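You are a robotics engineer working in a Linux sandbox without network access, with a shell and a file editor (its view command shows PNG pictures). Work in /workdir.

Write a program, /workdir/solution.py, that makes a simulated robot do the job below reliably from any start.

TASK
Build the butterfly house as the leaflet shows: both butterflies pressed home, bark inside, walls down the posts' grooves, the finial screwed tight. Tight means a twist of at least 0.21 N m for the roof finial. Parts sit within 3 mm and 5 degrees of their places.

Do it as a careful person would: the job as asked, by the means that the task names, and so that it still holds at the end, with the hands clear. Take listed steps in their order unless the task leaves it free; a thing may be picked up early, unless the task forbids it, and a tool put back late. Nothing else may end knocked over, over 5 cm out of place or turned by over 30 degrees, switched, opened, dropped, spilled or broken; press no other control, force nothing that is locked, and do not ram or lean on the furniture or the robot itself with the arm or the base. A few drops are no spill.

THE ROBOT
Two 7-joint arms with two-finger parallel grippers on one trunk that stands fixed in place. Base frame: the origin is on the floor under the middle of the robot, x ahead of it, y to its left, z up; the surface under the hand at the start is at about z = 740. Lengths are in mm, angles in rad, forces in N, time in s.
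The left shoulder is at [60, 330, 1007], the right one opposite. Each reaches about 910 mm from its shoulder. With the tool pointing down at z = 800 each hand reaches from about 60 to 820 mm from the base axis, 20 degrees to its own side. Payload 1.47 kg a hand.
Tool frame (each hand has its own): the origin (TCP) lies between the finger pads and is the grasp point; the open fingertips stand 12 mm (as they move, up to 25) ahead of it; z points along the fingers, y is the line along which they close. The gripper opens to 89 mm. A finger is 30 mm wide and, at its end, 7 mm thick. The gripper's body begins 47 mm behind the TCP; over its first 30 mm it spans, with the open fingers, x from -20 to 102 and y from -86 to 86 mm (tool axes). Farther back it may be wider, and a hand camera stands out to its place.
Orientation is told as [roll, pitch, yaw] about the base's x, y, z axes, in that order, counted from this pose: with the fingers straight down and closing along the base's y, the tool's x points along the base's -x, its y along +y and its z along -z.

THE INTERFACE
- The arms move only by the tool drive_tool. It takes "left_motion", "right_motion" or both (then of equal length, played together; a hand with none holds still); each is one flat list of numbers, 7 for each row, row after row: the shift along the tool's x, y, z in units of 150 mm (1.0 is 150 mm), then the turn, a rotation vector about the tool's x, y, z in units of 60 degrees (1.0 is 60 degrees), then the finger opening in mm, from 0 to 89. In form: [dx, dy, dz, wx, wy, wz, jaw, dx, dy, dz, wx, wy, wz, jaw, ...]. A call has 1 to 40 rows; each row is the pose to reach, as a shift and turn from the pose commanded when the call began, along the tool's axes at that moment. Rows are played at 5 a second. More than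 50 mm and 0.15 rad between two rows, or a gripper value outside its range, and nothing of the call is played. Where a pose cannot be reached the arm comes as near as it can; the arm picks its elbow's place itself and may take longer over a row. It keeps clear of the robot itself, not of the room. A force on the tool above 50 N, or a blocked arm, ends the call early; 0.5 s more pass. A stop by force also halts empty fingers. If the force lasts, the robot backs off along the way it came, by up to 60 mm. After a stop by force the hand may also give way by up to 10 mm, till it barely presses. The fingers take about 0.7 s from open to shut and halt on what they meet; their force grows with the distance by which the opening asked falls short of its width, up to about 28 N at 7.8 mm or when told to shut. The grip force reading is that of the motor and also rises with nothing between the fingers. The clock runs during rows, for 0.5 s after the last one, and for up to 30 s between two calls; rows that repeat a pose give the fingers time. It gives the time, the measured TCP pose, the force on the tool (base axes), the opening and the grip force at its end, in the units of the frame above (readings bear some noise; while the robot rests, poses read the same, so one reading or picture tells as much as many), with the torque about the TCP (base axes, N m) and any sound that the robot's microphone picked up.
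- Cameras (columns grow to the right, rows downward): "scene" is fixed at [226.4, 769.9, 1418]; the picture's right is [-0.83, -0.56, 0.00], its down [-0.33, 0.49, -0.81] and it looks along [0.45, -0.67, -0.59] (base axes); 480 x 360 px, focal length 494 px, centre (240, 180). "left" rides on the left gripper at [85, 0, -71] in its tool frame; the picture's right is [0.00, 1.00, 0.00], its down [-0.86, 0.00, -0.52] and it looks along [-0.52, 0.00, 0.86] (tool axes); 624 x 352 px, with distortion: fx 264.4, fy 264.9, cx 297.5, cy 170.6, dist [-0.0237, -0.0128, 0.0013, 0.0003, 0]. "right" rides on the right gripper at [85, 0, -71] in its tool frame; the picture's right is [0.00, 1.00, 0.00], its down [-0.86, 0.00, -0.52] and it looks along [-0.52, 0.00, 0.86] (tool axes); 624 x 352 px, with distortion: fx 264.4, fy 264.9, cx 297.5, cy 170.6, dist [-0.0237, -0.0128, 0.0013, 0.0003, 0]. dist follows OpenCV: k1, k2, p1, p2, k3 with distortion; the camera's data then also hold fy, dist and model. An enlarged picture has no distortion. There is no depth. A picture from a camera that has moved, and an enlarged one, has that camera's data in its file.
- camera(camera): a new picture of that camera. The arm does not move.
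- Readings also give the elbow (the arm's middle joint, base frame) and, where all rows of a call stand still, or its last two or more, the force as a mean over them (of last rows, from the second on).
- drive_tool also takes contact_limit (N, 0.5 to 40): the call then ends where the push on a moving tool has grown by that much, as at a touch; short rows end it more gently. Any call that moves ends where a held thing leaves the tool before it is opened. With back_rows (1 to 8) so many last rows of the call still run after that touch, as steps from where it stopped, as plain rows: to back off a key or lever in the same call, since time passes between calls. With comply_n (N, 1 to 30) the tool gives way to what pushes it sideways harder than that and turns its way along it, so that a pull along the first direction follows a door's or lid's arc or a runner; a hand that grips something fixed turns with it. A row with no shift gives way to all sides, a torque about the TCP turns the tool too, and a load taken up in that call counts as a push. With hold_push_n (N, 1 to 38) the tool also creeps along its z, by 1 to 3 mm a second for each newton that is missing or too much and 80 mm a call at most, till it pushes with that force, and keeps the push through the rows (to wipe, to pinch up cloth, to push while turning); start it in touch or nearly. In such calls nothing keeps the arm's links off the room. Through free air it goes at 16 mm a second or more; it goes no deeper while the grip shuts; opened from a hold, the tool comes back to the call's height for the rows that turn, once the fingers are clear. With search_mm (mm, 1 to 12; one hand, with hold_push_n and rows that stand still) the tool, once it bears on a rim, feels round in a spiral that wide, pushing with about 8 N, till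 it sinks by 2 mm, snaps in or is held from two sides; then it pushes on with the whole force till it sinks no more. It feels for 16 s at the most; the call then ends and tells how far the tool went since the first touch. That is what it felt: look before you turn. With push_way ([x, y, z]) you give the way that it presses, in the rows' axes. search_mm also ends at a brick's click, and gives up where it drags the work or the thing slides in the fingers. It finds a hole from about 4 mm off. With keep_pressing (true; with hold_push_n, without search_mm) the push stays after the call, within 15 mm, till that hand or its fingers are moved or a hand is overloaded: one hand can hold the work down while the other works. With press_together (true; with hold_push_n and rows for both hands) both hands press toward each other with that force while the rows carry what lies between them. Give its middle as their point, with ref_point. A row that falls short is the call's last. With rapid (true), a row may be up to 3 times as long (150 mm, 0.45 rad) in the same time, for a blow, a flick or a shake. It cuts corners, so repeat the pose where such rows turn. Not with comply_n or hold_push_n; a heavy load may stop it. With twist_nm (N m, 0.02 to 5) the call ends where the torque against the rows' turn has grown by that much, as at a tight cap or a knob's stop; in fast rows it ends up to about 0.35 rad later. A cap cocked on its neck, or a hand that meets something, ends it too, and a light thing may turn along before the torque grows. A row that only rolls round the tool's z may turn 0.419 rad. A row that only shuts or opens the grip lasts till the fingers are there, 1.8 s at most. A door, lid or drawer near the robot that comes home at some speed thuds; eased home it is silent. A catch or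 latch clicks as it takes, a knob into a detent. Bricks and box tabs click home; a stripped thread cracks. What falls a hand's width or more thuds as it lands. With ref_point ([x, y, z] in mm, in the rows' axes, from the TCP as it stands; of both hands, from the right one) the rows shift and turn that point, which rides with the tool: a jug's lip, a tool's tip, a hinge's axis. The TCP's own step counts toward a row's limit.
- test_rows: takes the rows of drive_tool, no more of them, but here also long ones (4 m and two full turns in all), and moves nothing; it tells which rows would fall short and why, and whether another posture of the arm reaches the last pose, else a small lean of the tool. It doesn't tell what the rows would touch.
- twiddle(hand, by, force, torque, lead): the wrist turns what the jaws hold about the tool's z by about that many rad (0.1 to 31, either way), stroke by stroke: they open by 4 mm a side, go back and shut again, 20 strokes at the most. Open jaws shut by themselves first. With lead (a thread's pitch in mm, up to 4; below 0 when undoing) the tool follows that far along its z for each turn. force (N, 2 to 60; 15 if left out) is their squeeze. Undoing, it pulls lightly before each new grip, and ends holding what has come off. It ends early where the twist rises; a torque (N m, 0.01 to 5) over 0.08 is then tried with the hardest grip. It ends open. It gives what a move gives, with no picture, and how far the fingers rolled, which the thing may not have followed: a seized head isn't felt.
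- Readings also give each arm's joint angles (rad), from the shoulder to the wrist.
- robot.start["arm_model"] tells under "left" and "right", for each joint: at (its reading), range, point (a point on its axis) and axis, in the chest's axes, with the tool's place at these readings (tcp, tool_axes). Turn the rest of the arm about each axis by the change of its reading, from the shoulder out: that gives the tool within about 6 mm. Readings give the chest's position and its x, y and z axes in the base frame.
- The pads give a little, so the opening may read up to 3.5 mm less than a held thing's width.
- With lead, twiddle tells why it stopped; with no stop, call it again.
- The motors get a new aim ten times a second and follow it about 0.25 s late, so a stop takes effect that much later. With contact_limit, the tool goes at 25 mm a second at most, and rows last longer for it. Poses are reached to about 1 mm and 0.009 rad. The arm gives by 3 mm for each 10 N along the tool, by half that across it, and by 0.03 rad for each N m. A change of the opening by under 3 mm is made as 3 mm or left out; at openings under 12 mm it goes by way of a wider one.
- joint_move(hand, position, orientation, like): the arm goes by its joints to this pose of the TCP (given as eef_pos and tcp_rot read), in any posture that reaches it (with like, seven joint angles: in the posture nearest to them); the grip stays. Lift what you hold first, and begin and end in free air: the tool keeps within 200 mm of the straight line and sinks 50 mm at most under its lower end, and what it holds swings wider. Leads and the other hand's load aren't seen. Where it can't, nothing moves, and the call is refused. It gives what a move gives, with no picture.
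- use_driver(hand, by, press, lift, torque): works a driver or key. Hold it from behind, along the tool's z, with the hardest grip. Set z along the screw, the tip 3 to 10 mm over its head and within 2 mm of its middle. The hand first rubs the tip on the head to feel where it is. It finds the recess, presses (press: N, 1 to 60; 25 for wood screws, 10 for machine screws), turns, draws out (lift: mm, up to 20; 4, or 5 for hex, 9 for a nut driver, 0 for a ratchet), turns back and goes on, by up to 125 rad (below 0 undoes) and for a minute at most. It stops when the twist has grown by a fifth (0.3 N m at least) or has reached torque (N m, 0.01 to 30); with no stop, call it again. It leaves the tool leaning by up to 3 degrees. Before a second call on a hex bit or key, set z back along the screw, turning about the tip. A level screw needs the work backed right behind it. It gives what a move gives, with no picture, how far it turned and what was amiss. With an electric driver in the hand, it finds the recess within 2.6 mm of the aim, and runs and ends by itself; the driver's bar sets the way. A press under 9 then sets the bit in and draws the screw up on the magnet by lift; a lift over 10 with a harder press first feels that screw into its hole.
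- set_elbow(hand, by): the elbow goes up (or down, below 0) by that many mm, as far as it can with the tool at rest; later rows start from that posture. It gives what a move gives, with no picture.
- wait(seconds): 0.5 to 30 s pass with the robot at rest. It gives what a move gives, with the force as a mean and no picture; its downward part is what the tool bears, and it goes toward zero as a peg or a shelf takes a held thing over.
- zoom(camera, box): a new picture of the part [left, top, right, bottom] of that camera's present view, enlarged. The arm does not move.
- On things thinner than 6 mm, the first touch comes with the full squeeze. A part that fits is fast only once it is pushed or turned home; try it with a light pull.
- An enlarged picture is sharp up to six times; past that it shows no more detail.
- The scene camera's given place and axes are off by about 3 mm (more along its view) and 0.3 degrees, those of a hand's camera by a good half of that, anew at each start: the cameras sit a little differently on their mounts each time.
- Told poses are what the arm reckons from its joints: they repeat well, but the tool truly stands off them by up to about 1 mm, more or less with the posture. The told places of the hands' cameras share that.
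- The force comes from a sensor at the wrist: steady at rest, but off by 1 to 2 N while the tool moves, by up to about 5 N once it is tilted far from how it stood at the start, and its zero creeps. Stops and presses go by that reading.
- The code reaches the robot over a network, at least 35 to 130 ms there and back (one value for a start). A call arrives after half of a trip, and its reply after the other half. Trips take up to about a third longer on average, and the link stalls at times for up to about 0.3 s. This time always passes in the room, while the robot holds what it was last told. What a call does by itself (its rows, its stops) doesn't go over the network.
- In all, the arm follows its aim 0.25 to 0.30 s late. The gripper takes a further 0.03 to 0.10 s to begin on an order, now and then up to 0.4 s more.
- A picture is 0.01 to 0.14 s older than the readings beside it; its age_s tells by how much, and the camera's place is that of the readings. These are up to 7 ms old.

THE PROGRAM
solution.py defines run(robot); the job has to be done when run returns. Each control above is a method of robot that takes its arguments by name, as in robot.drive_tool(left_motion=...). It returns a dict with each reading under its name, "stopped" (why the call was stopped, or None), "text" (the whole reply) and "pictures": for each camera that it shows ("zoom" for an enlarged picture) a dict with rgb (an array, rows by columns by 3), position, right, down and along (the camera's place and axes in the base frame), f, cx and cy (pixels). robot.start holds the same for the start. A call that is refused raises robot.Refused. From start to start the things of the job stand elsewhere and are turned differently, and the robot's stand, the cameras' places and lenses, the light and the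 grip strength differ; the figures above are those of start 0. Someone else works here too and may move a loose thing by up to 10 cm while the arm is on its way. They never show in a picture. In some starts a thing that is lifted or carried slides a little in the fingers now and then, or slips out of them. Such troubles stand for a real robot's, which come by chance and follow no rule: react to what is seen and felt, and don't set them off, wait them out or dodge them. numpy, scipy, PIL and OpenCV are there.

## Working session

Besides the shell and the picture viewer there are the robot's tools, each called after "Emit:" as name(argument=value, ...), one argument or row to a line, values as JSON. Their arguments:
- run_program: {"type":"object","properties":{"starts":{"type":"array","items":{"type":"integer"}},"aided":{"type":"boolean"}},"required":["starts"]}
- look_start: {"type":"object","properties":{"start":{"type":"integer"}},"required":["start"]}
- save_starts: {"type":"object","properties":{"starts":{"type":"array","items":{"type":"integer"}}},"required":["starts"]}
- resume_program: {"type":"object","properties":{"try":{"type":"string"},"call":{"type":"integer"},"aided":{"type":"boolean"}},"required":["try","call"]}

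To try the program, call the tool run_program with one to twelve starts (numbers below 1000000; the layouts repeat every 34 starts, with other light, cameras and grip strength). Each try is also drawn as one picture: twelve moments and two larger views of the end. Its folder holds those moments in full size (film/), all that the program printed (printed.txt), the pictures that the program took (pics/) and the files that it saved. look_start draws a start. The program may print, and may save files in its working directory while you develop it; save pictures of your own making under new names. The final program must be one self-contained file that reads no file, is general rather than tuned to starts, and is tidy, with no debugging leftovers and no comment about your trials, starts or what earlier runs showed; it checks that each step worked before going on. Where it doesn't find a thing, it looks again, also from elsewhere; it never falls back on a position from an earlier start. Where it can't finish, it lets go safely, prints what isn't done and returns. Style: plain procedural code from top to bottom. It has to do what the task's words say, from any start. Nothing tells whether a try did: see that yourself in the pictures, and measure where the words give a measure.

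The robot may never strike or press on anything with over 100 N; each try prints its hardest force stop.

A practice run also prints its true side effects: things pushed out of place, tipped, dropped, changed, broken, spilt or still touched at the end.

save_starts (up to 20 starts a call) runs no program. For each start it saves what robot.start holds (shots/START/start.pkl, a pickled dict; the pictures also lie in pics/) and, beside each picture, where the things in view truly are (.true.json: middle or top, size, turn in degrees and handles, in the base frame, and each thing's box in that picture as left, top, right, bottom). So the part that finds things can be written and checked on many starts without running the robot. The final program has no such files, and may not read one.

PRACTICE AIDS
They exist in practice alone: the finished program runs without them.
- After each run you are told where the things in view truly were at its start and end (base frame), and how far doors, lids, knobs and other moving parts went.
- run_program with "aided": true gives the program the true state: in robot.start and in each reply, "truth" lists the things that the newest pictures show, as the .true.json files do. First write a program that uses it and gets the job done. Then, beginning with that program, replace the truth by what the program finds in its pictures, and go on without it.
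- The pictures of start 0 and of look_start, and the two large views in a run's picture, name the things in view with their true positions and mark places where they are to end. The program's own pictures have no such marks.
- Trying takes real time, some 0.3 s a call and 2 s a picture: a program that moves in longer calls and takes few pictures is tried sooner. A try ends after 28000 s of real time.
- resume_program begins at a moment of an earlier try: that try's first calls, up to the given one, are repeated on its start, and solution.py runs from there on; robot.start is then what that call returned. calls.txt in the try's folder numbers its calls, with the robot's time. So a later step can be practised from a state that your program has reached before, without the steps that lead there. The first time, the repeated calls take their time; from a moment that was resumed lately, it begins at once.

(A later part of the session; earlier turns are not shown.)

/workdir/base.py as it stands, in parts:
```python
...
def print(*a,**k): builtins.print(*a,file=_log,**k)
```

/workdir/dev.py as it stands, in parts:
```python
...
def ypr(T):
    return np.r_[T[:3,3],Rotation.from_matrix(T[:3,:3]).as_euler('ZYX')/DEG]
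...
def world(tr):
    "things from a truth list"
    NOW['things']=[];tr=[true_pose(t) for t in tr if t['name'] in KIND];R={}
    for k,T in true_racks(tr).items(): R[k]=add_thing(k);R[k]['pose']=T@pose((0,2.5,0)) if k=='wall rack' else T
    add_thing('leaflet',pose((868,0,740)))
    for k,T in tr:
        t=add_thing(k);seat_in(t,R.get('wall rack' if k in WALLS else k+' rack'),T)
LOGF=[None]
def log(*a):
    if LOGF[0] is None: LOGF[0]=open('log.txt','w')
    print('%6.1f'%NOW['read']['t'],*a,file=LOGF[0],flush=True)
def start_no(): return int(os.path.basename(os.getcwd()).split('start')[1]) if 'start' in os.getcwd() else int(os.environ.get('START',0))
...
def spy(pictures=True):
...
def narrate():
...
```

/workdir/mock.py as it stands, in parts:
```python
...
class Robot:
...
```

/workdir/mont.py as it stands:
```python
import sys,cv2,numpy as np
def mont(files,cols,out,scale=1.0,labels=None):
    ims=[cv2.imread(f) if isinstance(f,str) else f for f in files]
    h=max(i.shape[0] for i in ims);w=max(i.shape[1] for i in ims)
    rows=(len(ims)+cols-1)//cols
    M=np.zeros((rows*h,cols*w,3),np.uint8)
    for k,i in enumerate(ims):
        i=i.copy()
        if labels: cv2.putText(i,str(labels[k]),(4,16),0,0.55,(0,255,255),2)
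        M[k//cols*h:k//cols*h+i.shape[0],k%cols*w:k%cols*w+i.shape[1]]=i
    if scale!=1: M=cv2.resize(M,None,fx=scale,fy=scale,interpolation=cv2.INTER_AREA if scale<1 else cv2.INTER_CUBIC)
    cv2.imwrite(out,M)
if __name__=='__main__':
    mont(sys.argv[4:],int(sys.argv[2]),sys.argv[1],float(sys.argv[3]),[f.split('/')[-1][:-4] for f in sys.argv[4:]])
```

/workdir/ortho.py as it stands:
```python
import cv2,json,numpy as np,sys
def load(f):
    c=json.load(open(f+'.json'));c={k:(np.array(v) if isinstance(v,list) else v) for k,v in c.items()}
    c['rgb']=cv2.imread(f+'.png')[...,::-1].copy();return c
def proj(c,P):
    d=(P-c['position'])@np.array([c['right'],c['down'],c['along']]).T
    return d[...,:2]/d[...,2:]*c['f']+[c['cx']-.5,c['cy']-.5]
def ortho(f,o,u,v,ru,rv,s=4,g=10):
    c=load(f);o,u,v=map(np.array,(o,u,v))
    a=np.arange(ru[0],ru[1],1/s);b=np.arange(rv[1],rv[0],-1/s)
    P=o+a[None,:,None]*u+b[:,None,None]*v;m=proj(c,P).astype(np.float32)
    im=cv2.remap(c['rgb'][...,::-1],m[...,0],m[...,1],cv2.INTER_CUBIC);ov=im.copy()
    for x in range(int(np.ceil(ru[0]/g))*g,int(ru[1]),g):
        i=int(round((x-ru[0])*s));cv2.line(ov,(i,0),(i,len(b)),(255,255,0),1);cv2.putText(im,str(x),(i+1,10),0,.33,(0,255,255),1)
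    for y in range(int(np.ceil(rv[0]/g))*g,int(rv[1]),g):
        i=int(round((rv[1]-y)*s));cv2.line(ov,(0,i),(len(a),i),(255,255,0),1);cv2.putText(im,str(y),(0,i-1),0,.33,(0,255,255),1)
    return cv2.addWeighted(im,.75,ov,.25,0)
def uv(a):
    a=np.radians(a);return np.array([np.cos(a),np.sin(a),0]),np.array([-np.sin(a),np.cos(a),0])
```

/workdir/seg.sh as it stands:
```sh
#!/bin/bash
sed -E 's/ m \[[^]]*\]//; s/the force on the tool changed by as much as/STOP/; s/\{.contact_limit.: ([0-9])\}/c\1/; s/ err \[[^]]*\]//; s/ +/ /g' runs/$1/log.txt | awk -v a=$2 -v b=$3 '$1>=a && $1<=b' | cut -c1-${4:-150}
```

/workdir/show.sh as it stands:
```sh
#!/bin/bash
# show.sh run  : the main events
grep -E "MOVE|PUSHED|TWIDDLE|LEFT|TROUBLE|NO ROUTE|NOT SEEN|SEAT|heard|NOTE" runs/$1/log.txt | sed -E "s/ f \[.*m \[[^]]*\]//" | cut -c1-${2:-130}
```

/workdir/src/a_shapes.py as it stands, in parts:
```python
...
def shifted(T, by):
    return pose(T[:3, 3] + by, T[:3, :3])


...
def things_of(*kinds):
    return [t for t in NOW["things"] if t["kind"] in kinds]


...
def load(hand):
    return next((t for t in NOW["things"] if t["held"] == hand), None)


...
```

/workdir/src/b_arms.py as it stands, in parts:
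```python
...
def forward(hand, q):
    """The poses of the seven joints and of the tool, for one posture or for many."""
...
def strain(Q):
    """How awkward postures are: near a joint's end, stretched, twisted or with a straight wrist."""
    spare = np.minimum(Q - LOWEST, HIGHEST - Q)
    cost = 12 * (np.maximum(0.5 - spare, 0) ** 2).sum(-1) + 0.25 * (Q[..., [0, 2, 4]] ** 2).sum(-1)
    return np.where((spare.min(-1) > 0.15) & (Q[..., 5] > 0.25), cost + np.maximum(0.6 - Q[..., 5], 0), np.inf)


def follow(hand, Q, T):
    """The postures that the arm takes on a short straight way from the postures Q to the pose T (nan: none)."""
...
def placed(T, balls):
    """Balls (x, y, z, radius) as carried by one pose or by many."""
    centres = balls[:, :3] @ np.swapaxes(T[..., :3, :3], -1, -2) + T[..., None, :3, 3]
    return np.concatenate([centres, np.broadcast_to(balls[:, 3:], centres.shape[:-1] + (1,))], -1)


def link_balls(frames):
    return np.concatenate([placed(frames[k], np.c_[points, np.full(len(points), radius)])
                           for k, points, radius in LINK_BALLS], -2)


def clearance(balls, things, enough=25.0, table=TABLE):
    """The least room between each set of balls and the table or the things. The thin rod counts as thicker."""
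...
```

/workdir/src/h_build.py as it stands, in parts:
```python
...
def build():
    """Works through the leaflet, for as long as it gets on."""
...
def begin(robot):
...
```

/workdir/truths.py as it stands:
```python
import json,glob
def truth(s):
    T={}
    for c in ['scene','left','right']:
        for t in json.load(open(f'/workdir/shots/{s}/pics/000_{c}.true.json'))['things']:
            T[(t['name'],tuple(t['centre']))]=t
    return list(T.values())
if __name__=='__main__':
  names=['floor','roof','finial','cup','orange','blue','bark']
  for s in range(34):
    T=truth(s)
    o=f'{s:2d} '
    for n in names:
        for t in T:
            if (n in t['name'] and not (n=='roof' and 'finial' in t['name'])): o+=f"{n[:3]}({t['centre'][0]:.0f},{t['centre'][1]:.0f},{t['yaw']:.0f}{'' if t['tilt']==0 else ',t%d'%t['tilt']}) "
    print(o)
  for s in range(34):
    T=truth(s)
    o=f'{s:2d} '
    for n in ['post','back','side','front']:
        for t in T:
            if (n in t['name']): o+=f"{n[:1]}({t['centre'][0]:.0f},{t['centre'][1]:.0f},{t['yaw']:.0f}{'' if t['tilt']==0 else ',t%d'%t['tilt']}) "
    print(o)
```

```bash
cd /workdir; ./show.sh 017_start0 120 | grep -v TWID
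```

```text
  11.2 NOTE found floor [540.  74. 740. 115.   0.   0.] None vs truth 1.8 mm 0.3 deg
  11.2 NOTE found wall rack [ 760.  362.  740. -111.   -0.    0.] None vs truth 0.0 mm 0.0 deg
  11.2 NOTE found bark rack [ 510. -156.  739.  -90.   -0.    0.] None vs truth 0.0 mm 0.0 deg
  11.2 NOTE found post rack [536. 345. 740.  94.   0.  -0.] None vs truth 0.0 mm 0.0 deg
  11.2 NOTE found roof [ 772. -150.  740.  159.    0.    0.] None vs truth 0.9 mm 0.6 deg
  11.2 NOTE found orange butterfly [ 651. -365.  748. -104.   -0.   80.] None vs truth 3.3 mm 0.6 deg
  11.2 NOTE found blue butterfly [ 524. -385.  747. -152.    0.   80.] None vs truth 2.1 mm 0.5 deg
  11.2 NOTE found cup [ 440. -142.  740.   30.   -0.   -0.] None vs truth 1.4 mm 1.9 deg
  11.2 NOTE found finial [418. -53. 755.  65.  -1.  93.] None vs truth 1.8 mm 1.2 deg
  11.2 NOTE rehearse [540.  74. 115.] 0 []
  11.2 MOVE cup left 0 30 [ 440. -142.  740.   30.   -0.   -0.]
  98.3 LEFT True [ 0.6 -0.3  0.8] floor drop 0
 101.7 SEAT [  -0.2  -97.8    7.7 -179.7   -0.5   -0.2]
 101.7 MOVE orange butterfly right 60 47.5 [ 651. -365.  748. -104.   -0.   80.]
 149.1 LEFT True [ 0.1  0.5 -0.1] bark rack drop 0
 152.6 SEAT [ 18.1   0.    9.1 -45.5  -0.    0.1]
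 152.6 MOVE orange butterfly left 20 33.5 [ 509. -172.  748. -135.    0.    0.]
 207.2 LEFT True [ 1.1 -0.4  1. ] floor drop 0
 211.2 SEAT [ -52.2 -108.4   12.3   -0.1   -0.1   -0.3]
 237.4 #200 drive  l at [662.8  72.5 832.3] gap 0.0  {'heard': 'snap'}
 240.6 PUSHED orange butterfly 2.7 snap
 240.6 MOVE blue butterfly right 20 47.5 [ 524. -385.  747. -152.    0.   80.]
 293.6 LEFT True [ 1.2 -0.6  0.1] bark rack drop 0
 297.0 SEAT [85.2  1.5 10.1  0.1 -0.1  0.2]
 297.0 MOVE blue butterfly left 20 33.5 [ 511. -241.  749.  -90.   -0.    0.]
 368.3 LEFT True [ 0.6 -0.   1.8] floor drop 0
 371.7 SEAT [  52.3 -108.3   10.3    0.1   -0.2   -0.2]
 397.1 #330 drive  l at [621.3 166.2 832.3] gap 0.0  {'heard': 'snap'}
 400.3 PUSHED blue butterfly 1.4 snap
 400.3 MOVE bark right 35 40 [ 510. -114.  748.   -0.   -1.    0.]
 453.5 LEFT True [-0.  -0.2 -0.2] floor drop 0
 456.9 SEAT [-19.    0.1   8.3 -90.    0.    0.2]
 456.9 MOVE bark right 0 40 [509. -64. 747.  -0.  -0.  -0.]
 490.4 LEFT True [ 0.8 -0.3  0.8] bark rack drop 0
 493.8 SEAT [-39.5   0.5   8.4 -89.8   0.4  -0. ]
 493.8 MOVE bark left 35 40 [ 509. -114.  747. -180.   -0.    0.]
 617.5 LEFT False [-1.3  2.4 12.3] floor drop 0
 618.8 TROUBLE the bark would not go in
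 647.7 LEFT True [ 0.3 -0.1  0.5] floor drop 0
 651.1 SEAT [18.9 -0.3  8.2 91.   0.1  0.1]
 651.1 MOVE post left 0 20 [531. 420. 749.  94.   0.  -0.]
 710.2 LEFT True [ 0.1  0.6 -0.3] floor drop 0
 713.6 SEAT [-44.7 -45.1   9.3  -0.3  -0.   -0.1]
 713.6 MOVE post left 0 20 [536. 370. 750.  94.   0.  -0.]
 769.9 LEFT True [-0.1 -0.6  0.2] floor drop 0
 773.3 SEAT [ 44.7 -44.7   9.9  90.1   0.1   0.1]
 773.3 MOVE post left 0 20 [ 543.  270.  750. -176.    0.    0.]
 819.0 LEFT True [-0.2  0.6 -0.1] floor drop 0
 822.4 SEAT [  45.    45.1    9.2 -179.6    0.    -0.1]
 822.4 MOVE post left 0 20 [ 538.  323.  749. -176.    0.    0.]
 881.6 LEFT True [-0.4  0.1  0. ] floor drop 0
 885.0 SEAT [-44.7  45.1   9.3 -90.1   0.    0.1]
 885.0 MOVE side wall left 0 80 [ 738.  428.  746. -111.    0.    2.]
 946.9 LEFT True [-0.1 -0.  33.5] floor drop 33
 950.3 SEAT [-47.2   0.6  17.8  89.8  -0.1   1.3]
 950.3 MOVE side wall left 20 80 [ 791.  294.  748. -112.   -0.    2.]
1002.9 LEFT True [-0.3 -0.1 39.6] floor drop 39
1006.3 SEAT [44.2  0.3 16.5 89.6 -0.   0.5]
1006.3 MOVE back wall left 20 80 [ 834.  389.  747. -111.   -0.    2.]
1061.5 LEFT True [ 0.7 -0.2 39. ] floor drop 39
1064.9 SEAT [   0.1   46.3   12.4 -179.9    0.     0. ]
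1064.9 MOVE front wall left 0 80 [ 705.  330.  747. -111.    0.    3.]
1109.2 LEFT True [ 0.4 -0.1 33.6] floor drop 33
1112.6 SEAT [  0.7 -45.3  22.4 179.8  -0.1  -0.3]
1112.6 MOVE roof right 20 32 [ 778. -154.  741.  159.    0.    0.]
1161.7 LEFT True [ 0.1  0.4 -0.4] floor drop 0
1165.1 SEAT [ -0.1  -0.1 163.  -90.   -0.   -0.1]
1165.1 MOVE finial right 45 28.6 [418. -53. 755.  65.  -1.  93.]
1230.0 LEFT True [ 0.4  0.5 -0. ] None drop 0
1233.4 SEAT [ 570.1 -374.8  739.9  150.8    0.1    0.7]
1233.4 MOVE finial right 0 28.6 [ 570. -375.  740.  151.    0.    1.]
1268.8 LEFT True [-0.1  0.9  4.6] floor drop 0
1470.0 SEAT [  0.    0.  233.  -89.7   0.    0. ]
1470.0 NOTE left open ['leaflet', 'floor', 'wall rack', 'bark rack', 'post rack']
```

```bash
cd /workdir; ./show.sh 017_start2 110 | tail -n +10 | awk '{k=$2 $3 $4 $5; if(k!=p)print; p=k}' | head -90
```

```text
  10.8 NOTE rehearse [ 735. -141.  177.] 5 []
  10.8 NOTE rehearse [540. -80.  90.] 1 ['cup', 'floor']
  10.8 NOTE rehearse [550. -35. -90.] 1 ['cup', 'floor']
  10.8 NOTE rehearse [540. -35.  90.] 2 ['cup', 'floor']
  10.8 NOTE rehearse [ 560. -110.   90.] 1 ['blue butterfly', 'floor']
  10.8 NOTE rehearse [580. -80.  90.] 1 ['floor']
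  10.8 NOTE rehearse [530. -50. 120.] 0 ['cup', 'floor']
  10.8 MOVE cup right 0 30 [ 461. -105.  739.   86.   -1.    0.]
  96.1 LEFT True [ 0.6 -0.   0.9] None drop 0
  99.8 SEAT [ 571.2 -301.2  739.9   30.9   -0.4   -0.6]
  99.8 MOVE floor right 20 6 [ 735. -141.  738.  177.    0.    0.]
 143.9 LEFT True [0.3 0.5 1.3] None drop 0
 147.7 SEAT [530.2 -49.1 740.7 119.9   0.2   0. ]
 147.7 MOVE cup right 20 30 [ 571. -301.  740.   31.   -0.   -1.]
 200.8 LEFT True [0.1 0.2 0.4] floor drop 0
 204.4 SEAT [  0.  -98.    7.9 -90.9  -0.    0. ]
 204.4 MOVE orange butterfly right 60 47.5 [ 646. -427.  748. -110.   -0.   79.]
 266.6 LEFT True [ 0.3 -1.1  0.3] bark rack drop 0
 270.2 SEAT [ 85.5   0.1   9.1 -90.4   0.   -0.1]
 270.2 MOVE orange butterfly right 0 33.5 [ 479. -449.  750. -177.   -0.    0.]
 322.3 LEFT True [0.3 0.1 1.1] floor drop 0
 325.9 SEAT [ -53.  -108.2   11.8   -0.1    0.    -0.1]
 352.9 #268 drive  r at [649.5 -36.  831.9] gap 0.0  {'heard': 'snap'}
 356.3 PUSHED orange butterfly 1.9 snap
 356.3 MOVE blue butterfly right 40 47.5 [ 607. -170.  746.  -16.   -0.   79.]
 426.3 LEFT True [0.9 0.3 0.7] bark rack drop 0
 430.0 SEAT [ 85.2   0.4   9.4 -46.2   0.   -0.3]
 430.0 MOVE blue butterfly right 20 33.5 [ 479. -448.  751. -133.   -0.    0.]
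 484.5 LEFT True [ 0.3 -0.6  1.2] floor drop 0
 488.2 SEAT [  51.4 -107.9   10.3    0.    -0.1    0.2]
 518.2 #406 drive  r at [597.1  52.5 832.2] gap 0.0  {'heard': 'snap'}
 521.6 PUSHED blue butterfly 2.1 snap
 521.6 MOVE bark right 35 40 [ 473. -323.  748.    3.   -1.   -1.]
 568.0 LEFT True [ 0.  -0.1  0.2] floor drop 0
 571.7 SEAT [-18.7   0.2   8.3 -89.9   0.1   0.6]
 571.7 MOVE bark right 35 40 [ 470. -272.  749.    3.   -0.   -0.]
 636.6 LEFT True [ 0.4 -0.3  0.3] floor drop 0
 640.2 SEAT [18.8 -0.4  8.3 90.2  0.2  0.2]
 640.2 MOVE post left 0 20 [542. 107. 749. 175.   0.   0.]
 697.2 LEFT True [-0.7  0.  -0.2] floor drop 0
 700.9 SEAT [-44.9 -44.6  10.1   0.2  -0.   -0.1]
 700.9 MOVE post left 0 20 [557. 256. 748.  85.  -0.  -0.]
 765.1 LEFT True [ 0.3 -0.1  0.2] floor drop 0
 768.7 SEAT [ 44.7 -45.1   9.7  90.3   0.2   0.1]
 768.7 MOVE post left 0 20 [551. 206. 749.  85.   0.  -0.]
 831.6 LEFT True [1.6 0.1 1.2] floor drop 0
 835.2 SEAT [  44.6   45.2   10.  -179.9    0.1   -0. ]
 835.2 MOVE post left 0 20 [547. 156. 749. 175.   0.   0.]
 857.4 TROUBLE there is no free way
 978.5 NOTE put down post
1002.0 NOTE lost post
1062.4 TROUBLE not found: post
1626.1 NOTE found post [724. 583. 771. -90.  36. -82.] None vs truth 294.9 mm 141.0 deg
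1626.1 MOVE post left 90 20 [724. 583. 771. -90.  36. -82.]
1652.3 TROUBLE the fingers did not get hold of the post
1658.9 MOVE post left 90 20 [725. 586. 774. -90.  35. -83.]
1673.3 NOTE lost post
1673.3 TROUBLE the post is not where it was
1736.2 TROUBLE not found: post
1736.2 NOTE left open ['leaflet', 'floor', 'wall rack', 'side wall', 'front wall', 'back wall', 'side wall', '
```

```bash
cd /workdir; ./show.sh 017_start3 110 | tail -n +10 | head -60; ./show.sh 017_start1 110 | grep -v TWID | tail -n +10
```

```text
  42.1 NOTE rehearse [528. 125.  84.] 0 []
  42.1 MOVE cup right 20 30 [ 579. -337.  739. -126.    0.    0.]
  75.9 TROUBLE the arm stopped on its way
  75.9 NOTE lost cup
  75.9 TROUBLE the cup slipped out of the fingers
  84.4 NOTE found cup [ 624.  119.  739. -100.    2.   -1.] None vs truth 474.4 mm 88.1 deg
  84.4 MOVE orange butterfly right 40 47.5 [ 620. -209.  747.  -31.    0.   80.]
 147.0 LEFT True [-0.2  0.1  0. ] bark rack drop 0
 150.9 SEAT [84.9  0.6  9.7  0.6  0.2 -0.4]
 150.9 MOVE orange butterfly right 0 33.5 [ 511. -240.  751.  -89.    0.   -0.]
 203.9 LEFT True [-0.4 -0.1  1.7] floor drop 0
 207.6 SEAT [ -51.5 -107.9   10.7    0.1    0.     0.1]
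 239.2 #222 drive  r at [632.9  60.3 831.2] gap 0.0  {'heard': 'snap'}
 242.9 PUSHED orange butterfly 0.9 snap
 242.9 MOVE blue butterfly right 40 47.5 [ 803. -323.  746.  -50.    0.   79.]
 301.5 LEFT True [-0.3 -0.4  0.4] bark rack drop 0
 305.2 SEAT [18.   0.7  9.6  0.3  0.  -0.3]
 305.2 MOVE blue butterfly left 0 33.5 [ 510. -173.  751.  -90.    0.   -0.]
 369.2 LEFT True [ 0.5 -0.3  1.5] floor drop 0
 372.9 SEAT [  52.9 -108.3   11.2    0.2   -0.1   -0.2]
 398.2 #343 drive  l at [643.  164.2 831.7] gap 0.0  {'heard': 'snap'}
 401.8 PUSHED blue butterfly 2.4 snap
 401.8 TROUBLE no part can be brought to its seat
 413.4 NOTE rehearse [528. 125.  84.] 1 []
 413.4 NOTE rehearse [530. 175. 100.] inf []
 413.4 NOTE rehearse [530. 130.  90.] inf []
 413.4 NOTE rehearse [ 540.  145. -100.] inf []
 413.4 NOTE rehearse [ 540.  190. -100.] 0 ['floor']
 413.4 MOVE floor left 0 6 [528. 125. 739.  84.  -0.   0.]
 476.5 LEFT True [ 0.4  0.  -1. ] None drop 0
 480.2 SEAT [ 540.1  188.9  739.1 -100.1   -0.2    0. ]
 480.2 MOVE cup left 0 30 [ 624.  119.  739. -100.    2.   -1.]
 496.8 NOTE lost cup
 496.8 TROUBLE the cup is not where it was
 521.0 NOTE found cup [ 569. -342.  754.   26.   -1.   90.] None vs truth 2.1 mm 0.8 deg
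 521.0 MOVE cup right 45 30 [ 569. -342.  754.   26.   -1.   90.]
 565.8 LEFT True [-0.2 -0.3  1.5] None drop 0
 569.5 SEAT [ 569.7 -375.5  741.3  152.9   -0.1   -0.1]
 569.5 MOVE cup right 0 30 [ 570. -376.  741.  153.   -0.   -0.]
 586.2 TROUBLE there is no free way
 614.6 TROUBLE there is no free way
 640.1 TROUBLE there is no free way
 667.1 TROUBLE there is no free way
 686.9 NOTE put down cup
 697.8 NOTE lost cup
 721.7 NOTE found cup [ 569. -374.  739.  146.   -0.    0.] None vs truth 1.3 mm 1.5 deg
 721.7 MOVE cup right 0 30 [ 569. -374.  739.  146.   -0.    0.]
 742.4 TROUBLE there is no free way
 770.7 TROUBLE there is no free way
 799.0 TROUBLE there is no free way
 829.2 TROUBLE there is no free way
 849.6 NOTE put down cup
 860.9 NOTE lost cup
 881.7 NOTE found cup [ 570. -377.  739. -125.    0.   -0.] None vs truth 1.3 mm 0.5 deg
 881.7 MOVE cup right 0 30 [ 570. -377.  739. -125.    0.   -0.]
 903.9 TROUBLE there is no free way
 931.6 TROUBLE there is no free way
 931.6 NOTE left open ['leaflet', 'floor', 'wall rack', 'side wall', 'front wall', 'back wall', 'side wall', '
  11.6 NOTE rehearse [638.  60.  90.] 0 []
  11.6 NOTE rehearse [550.  70. -90.] 1 ['finial', 'floor']
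  11.6 NOTE rehearse [600.  40. 110.] 1 ['finial', 'floor']
  11.6 NOTE rehearse [590.  70. -90.] 1 ['finial', 'floor']
  11.6 NOTE rehearse [610. 130.  70.] 1 ['finial', 'floor']
  11.6 NOTE rehearse [610.  85.  80.] 1 ['finial', 'floor']
  11.6 NOTE rehearse [570.  55. 140.] 1 ['finial', 'floor']
  11.6 NOTE rehearse [490.  55. 100.] 1 ['finial', 'floor']
  11.6 NOTE rehearse [610. 100. -70.] 1 ['finial', 'floor']
  11.6 NOTE rehearse [610. 115. -40.] 1 ['finial', 'floor']
  11.6 NOTE rehearse [560.  70.  50.] 1 ['finial', 'floor']
  11.6 NOTE rehearse [610.  55. 140.] 1 ['finial', 'floor']
  11.6 NOTE rehearse [590. 220.  20.] 0 ['floor']
  11.6 MOVE floor left 0 6 [638.  60. 738.  90.   0.  -0.]
 104.3 LEFT False [ 1.2  0.7 19.1] None drop 0
 105.5 TROUBLE the floor would not go in
 108.7 NOTE put down floor
 147.8 NOTE lost floor
 153.2 NOTE found floor [570. 451. 738.  22.   0.   0.] None vs truth 1.9 mm 0.4 deg
 153.2 NOTE rehearse [570. 451.  22.] 0 []
 153.2 MOVE finial left 90 28.6 [ 544.   56.  755. -128.    0.   92.]
 208.5 LEFT True [ 0.2  0.1 -0.9] None drop 0
 212.1 SEAT [619.6  55.3 754.8  -0.3   0.1 -92.3]
 212.1 MOVE finial left 45 28.6 [620.  55. 755.  -0.   0. -92.]
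 269.4 LEFT True [ 0.6  0.4 -0.4] None drop 0
 273.8 SEAT [ 620.5   76.1  739.5 -178.6    0.1   -0.2]
 273.8 MOVE finial left 0 28.6 [ 620.   76.  740. -179.    0.   -0.]
 359.1 LEFT True [-1.1  2.8  5.1] floor drop 0
 803.2 SEAT [  0.    0.  233.  179.5   0.    0. ]
 803.2 NOTE left open ['leaflet', 'floor', 'wall rack', 'side wall', 'front wall', 'back wall', 'side wall', '
```

```bash
cd /workdir; ./seg.sh 017_start1 60 150 170 | grep -v wait | head -70
```

```text
 68.8 #48 joint r at [ 419.9 -490. 1130.2] gap 88.8 f [-0.1, 0.0, 0.2] 
 68.8 travelled, posture off 0.00
 70.3 #49 drive l at [ 575.3 230.1 1149.6] gap 19.6 f [0.0, 0.2, -0.1] 
 72.5 #50 joint l at [ 627. 140.8 1100.3] gap 19.6 f [0.0, 0.4, -0.3] 
 74.6 #51 joint l at [ 637.5 60.7 1023.3] gap 19.6 f [0.0, 0.1, -0.1] 
 74.6 travelled, posture off 0.01
 75.7 FIT refit floor m0.90 len1869 moved 1.9 mm 0.1 deg [639.2 60.3 738.5 90.2 0.1 -0.1] vs truth [-0. 0.6 -1.4]
 76.7 #54 drive l at [ 638.9 61.4 1023.2] gap 19.6 f [0.0, 0.2, -0.1] 
 80.8 #56 drive c5 l at [638.5 60.2 964.2] gap 19.6 f [-0.2, -0.1, -0.3] 
 82.1 #57 drive l at [638.4 60.1 964.1] gap 6.0 f [-0.7, 0.4, -0.3] 
 83.5 #58 drive l at [ 638.2 60.7 1008.1] gap 6.0 f [-0.1, 0.1, -3.1] 
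 83.5 took
 88.4 #59 drive l at [ 630.3 86.6 1032.2] gap 6.0 f [0.1, 0.6, -3.1] 
 90.2 #60 drive l at [ 620.5 111.5 1055.8] gap 6.0 f [-0.2, 0.1, -3.2] 
 91.3 FIT is_gone wall rack m0.73 len1952 moved 6.2 mm 0.9 deg [ 756.9 270.9 738.1 -108.1 0.2 0.9] 
 91.3 FIT is_gone bark rack m0.87 len1070 moved 1.8 mm 0.1 deg [ 477.6 -116.5 738.8 -101.5 -0.1 -0.1] 
 91.3 FIT is_gone post rack m0.92 len3945 moved 3.0 mm 0.1 deg [493.9 228.2 737.9 -76.1 0. 0.1] 
 91.3 FIT is_gone roof m0.87 len2740 moved 3.4 mm 0.2 deg [702.1 -99.3 737.4 179.9 0.2 0.1] vs truth [ 2. 0.8 -2.6]
 97.8 #66 drive {'contact_limit': 10} l at [ 589.4 219.8 1000.5] gap 6.0 f [0.1, 0.1, -3.1] 
 97.8 travelled, posture off 0.08
 98.9 FIT refit_held floor m0.92 len1217 moved 6.2 mm 3.3 deg [590.8 226.5 775.3 22.8 -1.1 1.4] vs truth [-0.4 0.5 -1.5]
 101.0 #69 drive c6 l at [590.2 220.5 984.8] gap 6.0 f [0.3, 0.3, -1.7] STOP 
 103.3 #71 drive c3 l at [590.4 220.3 984.3] gap 6.0 f [0.4, 0.3, -1.9] STOP 
 104.3 LEFT False [ 1.2 0.7 19.1] None drop 0
 105.5 #73 drive l at [ 590.2 220.1 1000.3] gap 6.0 f [0.3, -0.2, -3.4] 
 105.5 TROUBLE the floor would not go in
 107.6 #74 joint r at [ 574.9 -229.3 1150.2] gap 88.8 f [0.4, -0.2, 0.0] 
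 107.6 travelled, posture off 0.02
 108.7 FIT is_gone bark rack m0.95 len1499 moved 1.2 mm 0.1 deg [ 477.5 -115.3 738.8 -101.5 -0. 0.1] 
 108.7 FIT is_gone bark m0.95 len381 moved 0.0 mm 10.0 deg [495.5 -27. 748. -21.6 0.1 0. ] vs truth [ 0.6 -0.1 0.5]
 108.7 FIT is_gone bark m0.96 len303 moved 0.3 mm 8.4 deg [485.3 -76. 748. -20. 0.1 -0. ] vs truth [ 0.4 -0. 0.5]
 108.7 FIT is_gone post rack m0.86 len1866 moved 1.0 mm 0.1 deg [493.2 229.5 739.4 -76. -0.1 -0. ] 
 108.7 FIT is_gone post m0.87 len1259 moved 0.7 mm 0.2 deg [475.3 302.4 749.2 103.7 -0.1 0.3] vs truth [-0.3 0.4 0.7]
 108.7 FIT is_gone post m0.93 len995 moved 0.8 mm 0.3 deg [487.3 253.9 749.6 103.7 0. 0.4] vs truth [0.8 0. 1.1]
 108.7 FIT is_gone post m0.78 len892 moved 0.6 mm 0.5 deg [ 498.9 205.3 749.7 -166.3 -0.5 0.2] vs truth [0.5 0.7 1.2]
 108.7 FIT is_gone post m0.75 len152 moved 0.6 mm 0.1 deg [ 510.8 156.9 749.5 -166.2 -0. -0.1] vs truth [-0.1 0.8 1. ]
 108.7 FIT is_gone post m0.87 len2434 moved 2.9 mm 0.3 deg [ 511.9 154.7 750.1 -166.4 0.1 -0.1] vs truth [ 0.8 -1.6 1.6]
 108.7 FIT is_gone roof m0.89 len2068 moved 0.8 mm 0.2 deg [ 699.9 -100.8 739.3 -179.9 0.1 0.1] vs truth [-0.1 -0.7 -0.7]
 108.7 FIT is_gone orange butterfly m0.80 len1236 moved 0.2 mm 0.1 deg [ 548.8 -223.9 748.1 79.9 -0.1 79.6] vs truth [1. 0. 3.4]
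 108.7 FIT is_gone blue butterfly m0.83 len1266 moved 0.2 mm 0.2 deg [ 724. -276.8 745.9 -122.6 -0.1 79.6] vs truth [-0.2 0.6 1.2]
 108.7 FIT is_gone cup m0.92 len777 moved 1.2 mm 1.3 deg [ 812.5 -201.9 738.9 -2.5 -1. -0.2] vs truth [ 1.2 0.1 -1.1]
 108.7 FIT is_gone finial m0.71 len477 moved 1.0 mm 1.8 deg [ 543.8 55.2 754.3 -129.5 0.1 90.8] vs truth [-0.6 0.9 -0. ]
 108.7 NOTE put down floor
 118.6 #99 drive l at [ 594.7 208.1 1020.3] gap 6.0 f [0.3, 0.2, -3.6] 
 121.0 #100 drive l at [ 589.9 219.2 1180.9] gap 6.0 f [0.3, 0.1, -3.1] 
 122.2 #101 drive l at [ 599.2 279.7 1164.4] gap 6.0 f [-0.1, -0.3, -3.4] 
 129.2 #102 drive {'contact_limit': 10} l at [ 586. 429.6 1122.1] gap 6.0 f [0.3, 0.2, -3.1] 
 135.5 #103 drive {'contact_limit': 10} l at [ 530.3 553.3 1084.1] gap 6.0 f [0.2, 0.2, -3.2] 
 136.6 FIT is_gone wall rack m0.61 len3260 moved 6.0 mm 0.7 deg [ 759.1 276.4 739.3 -108. 0.5 0.5] 
 136.6 FIT is_gone post rack m0.88 len4042 moved 1.7 mm 0.2 deg [493.2 229.7 738.5 -76.1 0.1 0.2] 
 143.2 #107 drive {'contact_limit': 10} l at [ 569.8 449.6 1000.2] gap 6.0 f [0.1, 0.4, -3.1] 
 143.2 travelled, posture off 0.10
 146.7 #108 drive c4 l at [569.9 451. 964.3] gap 6.0 f [0.3, 0.2, -2.8] STOP 
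 147.8 #109 drive l at [570.2 450.1 965.2] gap 20.0 f [0.1, 0.1, -0.3] 
 147.8 NOTE lost floor
 149.4 #110 drive l at [ 571.4 451.6 1024.9] gap 20.0 f [0.3, 0.4, -0.4] 
```

```bash
cd /workdir; ./seg.sh 017_start3 0 85 170 | grep -v "wait\|rehearse\|NOTE found" | head -50
```

```text
 0.9 #1 joint l at [ 465.3 276.6 1035.5] gap 88.8 f [-0.2, 0.0, -0.3] 
 0.9 travelled, posture off 0.03
 3.5 #2 joint r at [ 521.8 -168.3 1097. ] gap 88.8 f [0.1, -0.1, -0.2] 
 5.9 #3 joint r at [ 575.4 -229.9 1149.6] gap 88.8 f [0.0, -0.1, 0.0] 
 5.9 travelled, posture off 0.01
 8.5 #4 joint l at [ 517.7 257.7 1116.1] gap 88.8 f [0.6, -0.6, -1.0] 
 11.0 #5 joint l at [ 575.2 229.8 1150.1] gap 88.8 f [0.6, -0.8, -1.1] 
 11.0 travelled, posture off 0.00
 39.0 #45 joint l at [ 499.9 159.5 1150.2] gap 88.8 f [1.5, -0.4, -0.6] 
 39.0 travelled, posture off 0.02
 41.0 #46 joint r at [ 499.7 -160. 1150. ] gap 88.8 f [-0.4, -0.1, 0.0] 
 41.0 travelled, posture off 0.01
 42.1 MOVE cup right 20 30 [ 579. -337. 739. -126. 0. 0.]
 61.4 #52 joint l at [ 419.6 490.1 1130.1] gap 88.8 f [0.5, -1.4, -1.5] 
 61.4 travelled, posture off 0.03
 62.6 #53 drive r at [ 499.9 -160.1 1149.9] gap 44.3 f [-0.2, 0.1, -0.1] 
 64.8 #54 joint r at [ 606.8 -340.3 839.2] gap 44.3 f [-0.3, 0.1, -0.2] 
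 64.8 travelled, posture off 0.01
 66.0 FIT refit cup m0.85 len1360 moved 0.5 mm 2.8 deg [ 579. -336.7 740.5 -129. 0. 0.2] vs truth [-1. 0.3 0.5]
 67.1 #57 drive r at [ 607.5 -339.4 840.5] gap 44.3 f [-0.4, -0.1, 0.0] 
 71.3 #59 drive c5 r at [ 586.2 -337.1 784.5] gap 44.3 f [-0.3, -0.1, 0.0] 
 72.4 #60 drive r at [ 586.3 -337.2 784.7] gap 28.9 f [-0.4, 0.0, 0.0] 
 73.8 #61 drive r at [ 586.4 -338. 829.3] gap 28.9 f [-0.4, -0.2, -0.5] 
 73.8 took
 75.9 #62 drive r at [ 535.9 -288.6 896. ] gap 0.0 f [-0.4, -0.1, -0.5] the held thing left the tool; the commanded 
 75.9 TROUBLE the arm stopped on its way
 75.9 NOTE lost cup
 75.9 TROUBLE the cup slipped out of the fingers
 77.4 #63 drive r at [ 536. -288.6 896.2] gap 88.8 f [-0.5, -0.2, 0.2] 
 78.7 #64 joint r at [ 536.3 -288.6 1039.3] gap 88.8 f [-0.5, 0.3, -0.2] 
 78.7 travelled, posture off 0.00
 80.5 #65 joint r at [ 574.8 -229.6 1150. ] gap 88.8 f [-0.3, 0.0, 0.0] 
 80.5 travelled, posture off 0.06
 83.3 #66 joint l at [ 574.9 230.5 1149.7] gap 88.8 f [1.6, -0.8, -1.4] 
 83.3 travelled, posture off 0.00
 84.4 FIT is_gone floor m0.95 len2159 moved 0.9 mm 0.1 deg [527.6 125.3 739.1 84. -0.1 -0. ] vs truth [-0.6 -0.2 -0.9]
 84.4 FIT is_gone wall rack m0.79 len2557 moved 1.7 mm 0.1 deg [741.5 362.5 738.4 -59.9 0. 0.1] 
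 84.4 FIT is_gone side wall m0.81 len1941 moved 0.7 mm 0.3 deg [675.4 382.9 746.3 -59.9 -0.4 1.4] vs truth [-1.4 -0.6 -0.2]
 84.4 FIT is_gone front wall m0.83 len1837 moved 1.1 mm 0.9 deg [727.6 294.5 747.7 -59.9 0. 1.9] vs truth [-1.5 0.3 1.1]
 84.4 FIT is_gone back wall m0.85 len1263 moved 1.2 mm 0.8 deg [761.5 433.7 747.1 -60. -0.1 1.7] vs truth [-1.5 -0.3 0.6]
 84.4 FIT is_gone side wall m0.84 len912 moved 1.0 mm 0.4 deg [812.2 343.6 745.7 -59.9 -0. 0.8] vs truth [-2.8 0.1 -0.8]
 84.4 FIT is_gone bark rack m0.93 len2091 moved 1.1 mm 0.1 deg [ 508.2 -156.2 738.9 -89.9 -0.1 -0. ] 
 84.4 FIT is_gone bark m0.96 len355 moved 0.1 mm 0.1 deg [508. -66.1 748. -0. 0.1 -0.2] vs truth [-1.9 -0.9 0.5]
 84.4 FIT is_gone bark m0.81 len1197 moved 0.9 mm 0.2 deg [ 508.4 -116.3 746.9 -0. 0.1 -0.2] vs truth [-1.6 -1. -0.6]
 84.4 FIT is_gone post rack m0.85 len2873 moved 0.6 mm 0.0 deg [524.2 398.5 739.4 -74.3 0. -0. ] 
 84.4 FIT is_gone post m0.85 len1197 moved 1.5 mm 0.3 deg [504. 470.4 749.4 105.6 -0.2 0.1] vs truth [-0.9 -0.8 0.9]
 84.4 FIT is_gone post m0.87 len503 moved 1.9 mm 0.5 deg [517.9 421. 749.1 105.7 0.5 0. ] vs truth [-0.2 -1.3 0.6]
 84.4 FIT is_gone post m0.93 len986 moved 0.2 mm 0.1 deg [ 530.9 374.6 748.8 -164.4 -0.1 -0.1] vs truth [-0.9 0.5 0.3]
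 84.4 FIT is_gone post m0.94 len1365 moved 0.3 mm 0.0 deg [ 544.5 326.4 749.4 -164.3 -0.1 -0.1] vs truth [-0.3 0.3 0.9]
 84.4 FIT is_gone roof m0.91 len2613 moved 0.5 mm 0.1 deg [685.6 -94.4 739.6 95.2 -0. 0. ] vs truth [-1.4 -0.4 -0.4]
```

```bash
cd /workdir; tail -6 tmp/t6.txt; cat >> dev.py <<'E'
    _fw=g['find_way']
    def find_way(*a):
        r=_fw(*a)
        if r is None: pickle.dump(a,open(f'noway{start_no()}_{COUNT[0]}.pkl','wb'));log('NOTE no way',a[0],ypr(forward(a[0],a[1])[7]).round(),ypr(forward(a[0],a[2])[7]).round())
        return r
    g['find_way']=find_way
E
cat > smoke.py <<'E'
"runs the job against the kinematic stand-in with fits that always agree"
import dev,mock,os,sys,runpy,numpy as np,time,pickle
from truths import truth
dev.fit_edges=lambda m,T0,e,v,b,about=None,searches=1: dict(pose=T0,match=.9,errors=e,about=T0[:3,3],length=999)
dev.holds=lambda h,w: dev.NOW['gap'][h]==0
dev.look_for_lost=lambda:True
dev.screw_on=lambda t:None
os.chdir('/workdir/tmp');dev.spy(False);dev.narrate()
for n in sys.argv[1:] or ['0']:
    os.environ['START']=n;dev.LOGF[0]=open(f'smoke{n}.txt','w');t=time.time();dev.begin(mock.Robot(int(n)));dev.world(truth(int(n)))
    if os.environ.get('SITED'): dev.NOW['things']=pickle.load(open(f'sited{n}.pkl','rb'));dev.NOW['site']=dev.things_of('floor')[0]['pose']
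    dev.build();print(n,'%.0fs'%(time.time()-t),'sim %.0f'%dev.NOW['read']['t'],[t['kind'] for t in dev.NOW['things'] if not t['done'] and t['kind'] not in('leaflet','floor',*dev.SEATS)],flush=True)
E
rm -f tmp/noway*; (SITED=1 OMP_NUM_THREADS=1 timeout 500 python smoke.py 4 5 6 7 8 9 10 11 > tmp/s1.txt 2>&1 &) ; OMP_NUM_THREADS=1 timeout 500 python smoke.py 2 0 3; cat tmp/s1.txt; grep "no way" tmp/smoke*.txt | cut -c1-170
```

```text
28 48s [2, 1, 0] [550  25 -90] ['ora', 'blu', 'flo'] cu:r45>r0 bl:l100>r40>r0 ba:l35 ba:r35 fi:r45>r0
29 37s [2, 0] [530  25  90] ['flo'] or:r20>r0 bl:r60>r20 ba:r35 ba:r0>l35 fi:r60>r45>r0
30 56s [3, inf, 0] [550  -5 -90] ['ora', 'flo'] bl:r60>r0 ba:r35 ba:r45>l65 si:l20>l0 fi:r90>r45>r0
31 60s [5, 0] [550  25 -90] ['ora', 'flo'] bl:r80>r0 ba:r50 ba:r35 si:l20>l0 ba:l20>l0 fi:r45>r0
32 57s [3, 0] [560  55 -80] ['flo'] or:r60>r0 bl:r20>r0 ba:r50 ba:r35 fi:r60>r45>r0
33 52s [6, 2, 0] [550 115 -90] ['ora', 'flo'] bl:r20>r0 ba:l35 ba:r35 fi:r110>r45>l0
there is no free way; trying again
there is no free way; trying again
there is no free way; trying again
there is no free way; trying again
no part can be brought to its seat; trying again
no part can be brought to its seat; trying again
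no part can be brought to its seat; trying again
no part can be brought to its seat; trying again
no part can be brought to its seat; trying again
no part can be brought to its seat; trying again
2 352s sim 333 ['post', 'back wall', 'side wall', 'side wall', 'front wall', 'roof', 'finial']
there is no free way; trying again
0 50s sim 474 []
there is no free way; trying again
there is no free way; trying again
3 58s sim 479 []
there is no free way; trying again
there is no free way; trying again
there is no free way; trying again
there is no free way; trying again
no part can be brought to its seat; trying again
no part can be brought to its seat; trying again
no part can be brought to its seat; trying again
no part can be brought to its seat; trying again
no part can be brought to its seat; trying again
no part can be brought to its seat; trying again
4 416s sim 270 ['post', 'back wall', 'side wall', 'side wall', 'front wall', 'roof', 'finial']
5 29s sim 499 []
tmp/smoke0.txt: 285.5 NOTE no way left [538. 321. 940.  94.   0. 180.] [ 518.   16.  941.  -65.    0. -180.]
tmp/smoke2.txt: 325.5 NOTE no way left [547. 157. 940.  85.   0. 180.] [ 514. -111.  941.  -60.    0. -180.]
tmp/smoke2.txt: 325.5 NOTE no way left [547. 157. 940.  85.   0. 180.] [ 514. -111.  941.  -60.    0. -180.]
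tmp/smoke2.txt: 325.5 NOTE no way left [547. 157. 940.  85.   0. 180.] [ 514. -111.  941.  -60.    0. -180.]
tmp/smoke2.txt: 325.5 NOTE no way left [547. 157. 940.  85.   0. 180.] [ 514. -111.  941.  -60.    0. -180.]
tmp/smoke3.txt: 286.4 NOTE no way left [518. 423. 940. 106.  -0. 180.] [ 479.   85.  941.   -6.   -0. -180.]
tmp/smoke3.txt: 443.0 NOTE no way right [ 742. -251.  815.  -67.  -47.  180.] [ 645.  -66.  806.  -90.   45. -180.]
tmp/smoke4.txt: 263.0 NOTE no way left [505. 300. 941. -26.  22. 180.] [ 485.  -24.  943.  -90.   22. -180.]
tmp/smoke4.txt: 263.0 NOTE no way left [505. 300. 941. -26.  22. 180.] [ 485.  -24.  943.  -90.   22. -180.]
tmp/smoke4.txt: 263.0 NOTE no way left [505. 300. 941. -26.  22. 180.] [ 485.  -24.  943.  -90.   22. -180.]
tmp/smoke4.txt: 263.0 NOTE no way left [505. 300. 941. -26.  22. 180.] [ 485.  -24.  943.  -90.   22. -180.]
```

```bash
cd /workdir; cat > t19.py <<'E'
"why no way"
import dev
from dev import *
for f in sys.argv[1:]:
    hand,a,b,balls,things,loaded=pickle.load(open(f,'rb'));print(f,a,b)
    for q in(a,b):
        T=forward(hand,q)[7];o=[]
        for h in(0,30,60,90,120,150,180,220):
            v=follow(hand,q[None],shifted(T,h*Z))
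            if np.isnan(v).any(): o.append('nan');continue
            fr=forward(hand,v);B=np.concatenate([placed(fr[7],balls),link_balls(fr)],1);c=[clearance(B,[t],40.)[0] for t in things];i=np.argmin(c)
            o.append('%d:%.0f %s s%.1f'%(h,c[i],things[i]['kind'][:4],strain(v)[0]))
        print('  ',' | '.join(o))
E
python t19.py $(ls tmp/noway0* | head -1) $(ls tmp/noway2* | head -1) tmp/noway3* $(ls tmp/noway4* | head -1)
```

```text
tmp/noway0_1175.pkl [-0.19  0.06  0.21  2.06 -0.01  1.03  1.67] [ 0.37  0.31  0.26  1.72 -0.09  1.11 -0.47]
   0:19 post s0.0 | 30:40 wall s0.0 | 60:40 wall s0.0 | 90:40 wall s0.0 | 120:40 wall s0.0 | 150:40 wall s0.0 | 180:40 wall s0.0 | 220:40 wall s0.0
   0:7 floo s0.1 | 30:19 bark s0.1 | 60:19 bark s0.1 | 90:20 bark s0.1 | 120:39 bark s0.1 | 150:40 floo s0.1 | 180:40 floo s0.1 | 220:40 wall s0.1
tmp/noway2_609.pkl [ 0.1   0.18  0.26  1.9  -0.05  1.06  1.86] [ 0.57  0.61  0.3   1.29 -0.18  1.27 -0.18]
   0:18 post s0.0 | 30:40 wall s0.0 | 60:40 wall s0.0 | 90:40 wall s0.0 | 120:40 wall s0.0 | 150:40 wall s0.0 | 180:40 wall s0.0 | 220:40 wall s0.0
   0:7 floo s0.1 | 30:19 bark s0.1 | 60:19 bark s0.1 | 90:20 bark s0.1 | 120:39 bark s0.4 | 150:40 floo sinf | nan | nan
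tmp/noway3_2082.pkl [ 0.02  0.02 -0.23  2.1   0.01  1.02  1.65] [ 0.22  0.08  0.31  2.03 -0.03  1.04  0.45]
   0:19 post s0.0 | 30:40 wall s0.0 | 60:40 wall s0.0 | 90:40 wall s0.0 | 120:40 wall s0.0 | 150:40 wall s0.0 | 180:40 wall s0.0 | 220:40 wall s0.0
   0:7 floo s0.0 | 30:19 bark s0.0 | 60:19 bark s0.0 | 90:20 bark s0.0 | 120:39 bark s0.0 | 150:40 floo s0.0 | 180:40 floo s0.0 | 220:40 wall s0.0
tmp/noway3_2379.pkl [ 0.54  0.95 -0.32  1.28 -0.68  1.01  1.91] [-0.1   0.76  0.41  1.66  0.76  0.76  1.19]
   0:30 wall s0.2 | 30:40 wall s0.2 | 60:40 wall s0.2 | 90:40 wall s0.2 | 120:40 wall s0.2 | 150:40 wall s0.2 | 180:40 wall s0.2 | 220:40 wall s0.2
   0:34 wall s0.2 | 30:40 wall s0.2 | 60:40 wall s0.2 | 90:40 wall s0.2 | 120:40 wall s0.2 | 150:40 wall s0.2 | 180:40 wall s0.2 | 220:40 wall s0.2
tmp/noway4_491.pkl [ 0.09  0.24  0.05  1.79 -0.13  1.48 -0.28] [ 0.63  0.55  0.25  1.36 -0.38  1.55 -0.64]
   0:18 post s0.0 | 30:40 wall s0.0 | 60:40 wall s0.0 | 90:40 wall s0.0 | 120:40 wall s0.0 | 150:40 wall s0.0 | 180:40 wall s0.1 | 220:40 wall s0.8
   0:19 bark s0.2 | 30:19 bark s0.2 | 60:19 bark s0.2 | 90:20 bark s0.2 | 120:38 bark s0.2 | 150:40 floo s1.1 | nan | nan
```

```bash
cd /workdir; ./seg.sh 017_start2 1620 1675 150 | grep -v "wait\|is_gone" | head -30; ls runs/017_start2/fits | grep refit_post | tail -3; ./seg.sh 017_start3 480 497 150 | grep FIT; ls runs/017_start3/fits | grep "refit_cup" | head -3
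```

```text
1622.7 #1495 joint l at [ 689.7 170. 1149.9] gap 88.7 f [-0.4, -1.1, -0.4] 
1622.7 travelled, posture off 0.03
1624.9 #1496 joint r at [ 690.2 -170.1 1150.1] gap 88.7 f [0.0, -0.5, 0.2] 
1624.9 travelled, posture off 0.03
1626.1 NOTE found post [724. 583. 771. -90. 36. -82.] None vs truth 294.9 mm 141.0 deg
1626.1 MOVE post left 90 20 [724. 583. 771. -90. 36. -82.]
1636.1 #1504 joint r at [ 419.8 -490.2 1130.1] gap 88.7 f [0.2, 0.0, 0.6] 
1636.1 travelled, posture off 0.12
1637.4 #1505 drive l at [ 689.7 170.2 1149.5] gap 34.0 f [-0.2, -1.1, -0.5] 
1639.3 #1506 joint l at [788.1 521.4 849.9] gap 34.0 f [0.2, -0.9, -0.3] 
1640.5 #1507 drive {'contact_limit': 10} l at [787.3 531.1 840.5] gap 34.0 f [-0.1, -1.3, -0.6] 
1640.5 travelled, posture off 0.03
1641.6 FIT refit post m0.52 len3585 moved 4.2 mm 1.4 deg [725.3 586.1 773.6 -90.1 35.2 -83. ] vs truth [186.2 230.4 -39.5]
1641.6 FIT refit post m0.47 len3502 moved 8.7 mm 1.6 deg [716.2 587. 772.5 -90.2 35.2 -83.3] vs truth [177.2 231.4 -40.9]
1644.2 #1513 drive l at [789.8 536.3 844.5] gap 34.0 f [-0.3, -1.1, -0.5] 
1648.4 #1515 drive c5 l at [797.4 569.7 795.3] gap 34.0 f [-0.2, -2.0, -0.6] 
1649.6 #1516 drive l at [797.6 570.7 795.5] gap 0.0 f [-0.2, -1.4, -0.5] 
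1650.9 #1517 drive l at [797.6 570.7 795.6] gap 34.0 f [-0.2, -1.4, -0.5] 
1652.3 #1518 drive l at [790.3 535.8 844.1] gap 34.0 f [-0.3, -1.3, -0.7] 
1652.3 TROUBLE the fingers did not get hold of the post
1653.6 #1519 drive l at [790.2 535.9 843.6] gap 88.4 f [-0.1, -1.2, -0.6] 
1655.4 #1520 joint r at [ 576. -229.6 1149.8] gap 88.7 f [0.0, -0.4, 0.5] 
1655.4 travelled, posture off 0.02
1657.8 #1521 joint l at [ 574.6 230.1 1149.6] gap 88.4 f [-0.3, -0.8, -0.4] 
1657.8 travelled, posture off 0.05
1658.9 MOVE post left 90 20 [725. 586. 774. -90. 35. -83.]
1667.2 #1554 joint r at [ 419.9 -490.6 1130.1] gap 88.7 f [0.7, -0.3, 0.4] 
1667.2 travelled, posture off 0.08
1668.5 #1555 drive l at [ 574.8 229.9 1149.5] gap 34.3 f [-0.1, -1.3, -0.4] 
1670.8 #1556 joint l at [787.9 529. 859.3] gap 34.3 f [-0.1, -0.6, -1.2] 
1512_refit_post.pkl
1562_refit_post.jpg
1562_refit_post.pkl
 480.2 FIT refit floor m0.89 len1924 moved 1.4 mm 0.2 deg [ 540.1 188.9 739.1 -100.1 -0.2 0. ] vs truth [-0.3 0.1 -0.9]
 496.8 FIT refit cup m0.09 len1330 moved 2.3 mm 0.7 deg [ 626.6 117.8 739.6 -101. 0. -0.2] vs truth [ 49.6 471.8 -1.4]
 496.8 FIT refit cup m0.12 len1299 moved 8.0 mm 5.1 deg [ 616.9 121.1 740.6 -105.3 0.1 -1.1] vs truth [ 40.2 475. -0.4]
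0056_refit_cup.jpg
0056_refit_cup.pkl
0419_refit_cup.jpg
```

```bash
cd /workdir; python - <<'E'
from dev import *
import glob
a=cv2.imread('runs/017_start2/fits/1512_refit_post.jpg');print(a.shape)
# the close views of the false cup
L=open('runs/017_start3/calls.txt').read().split('\n')
print([l for l in L[66:112] if 'zoom' not in l])
fs=sorted(glob.glob('runs/017_start3/pics/*.png'));fs=[f for f in fs if 86<=int(os.path.basename(f).split('_')[0])<=95];print(fs)
b=[cv2.imread(f) for f in fs[-6:]]
print([x.shape for x in b])
cv2.imwrite('tmp/a.png',cv2.resize(np.hstack([np.vstack([a[:350],a[350:700] if len(a)>400 else a[:350]*0]),np.vstack([x[:350] for x in b[:2]]),np.vstack([x[:350] for x in b[2:4]])]),None,fx=.7,fy=.7,interpolation=cv2.INTER_AREA))
E
```

```text
(1050, 624, 3)
['67 84.4 s wait', '100 97.1 s joint_move', '101 98.4 s drive_tool', '102 100.6 s joint_move', '103 102.8 s joint_move', '104 104.0 s wait', '106 105.1 s drive_tool', '107 106.2 s wait', '108 109.3 s drive_tool', '109 111.1 s drive_tool', '110 112.6 s drive_tool', '111 114.0 s wait']
['runs/017_start3/pics/086_zoom.png', 'runs/017_start3/pics/087_zoom.png', 'runs/017_start3/pics/088_zoom.png', 'runs/017_start3/pics/089_zoom.png', 'runs/017_start3/pics/090_zoom.png', 'runs/017_start3/pics/091_zoom.png', 'runs/017_start3/pics/092_zoom.png', 'runs/017_start3/pics/093_zoom.png', 'runs/017_start3/pics/094_zoom.png', 'runs/017_start3/pics/095_zoom.png']
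[(350, 624, 3), (350, 624, 3), (350, 624, 3), (350, 624, 3), (350, 624, 3), (350, 624, 3)]
```

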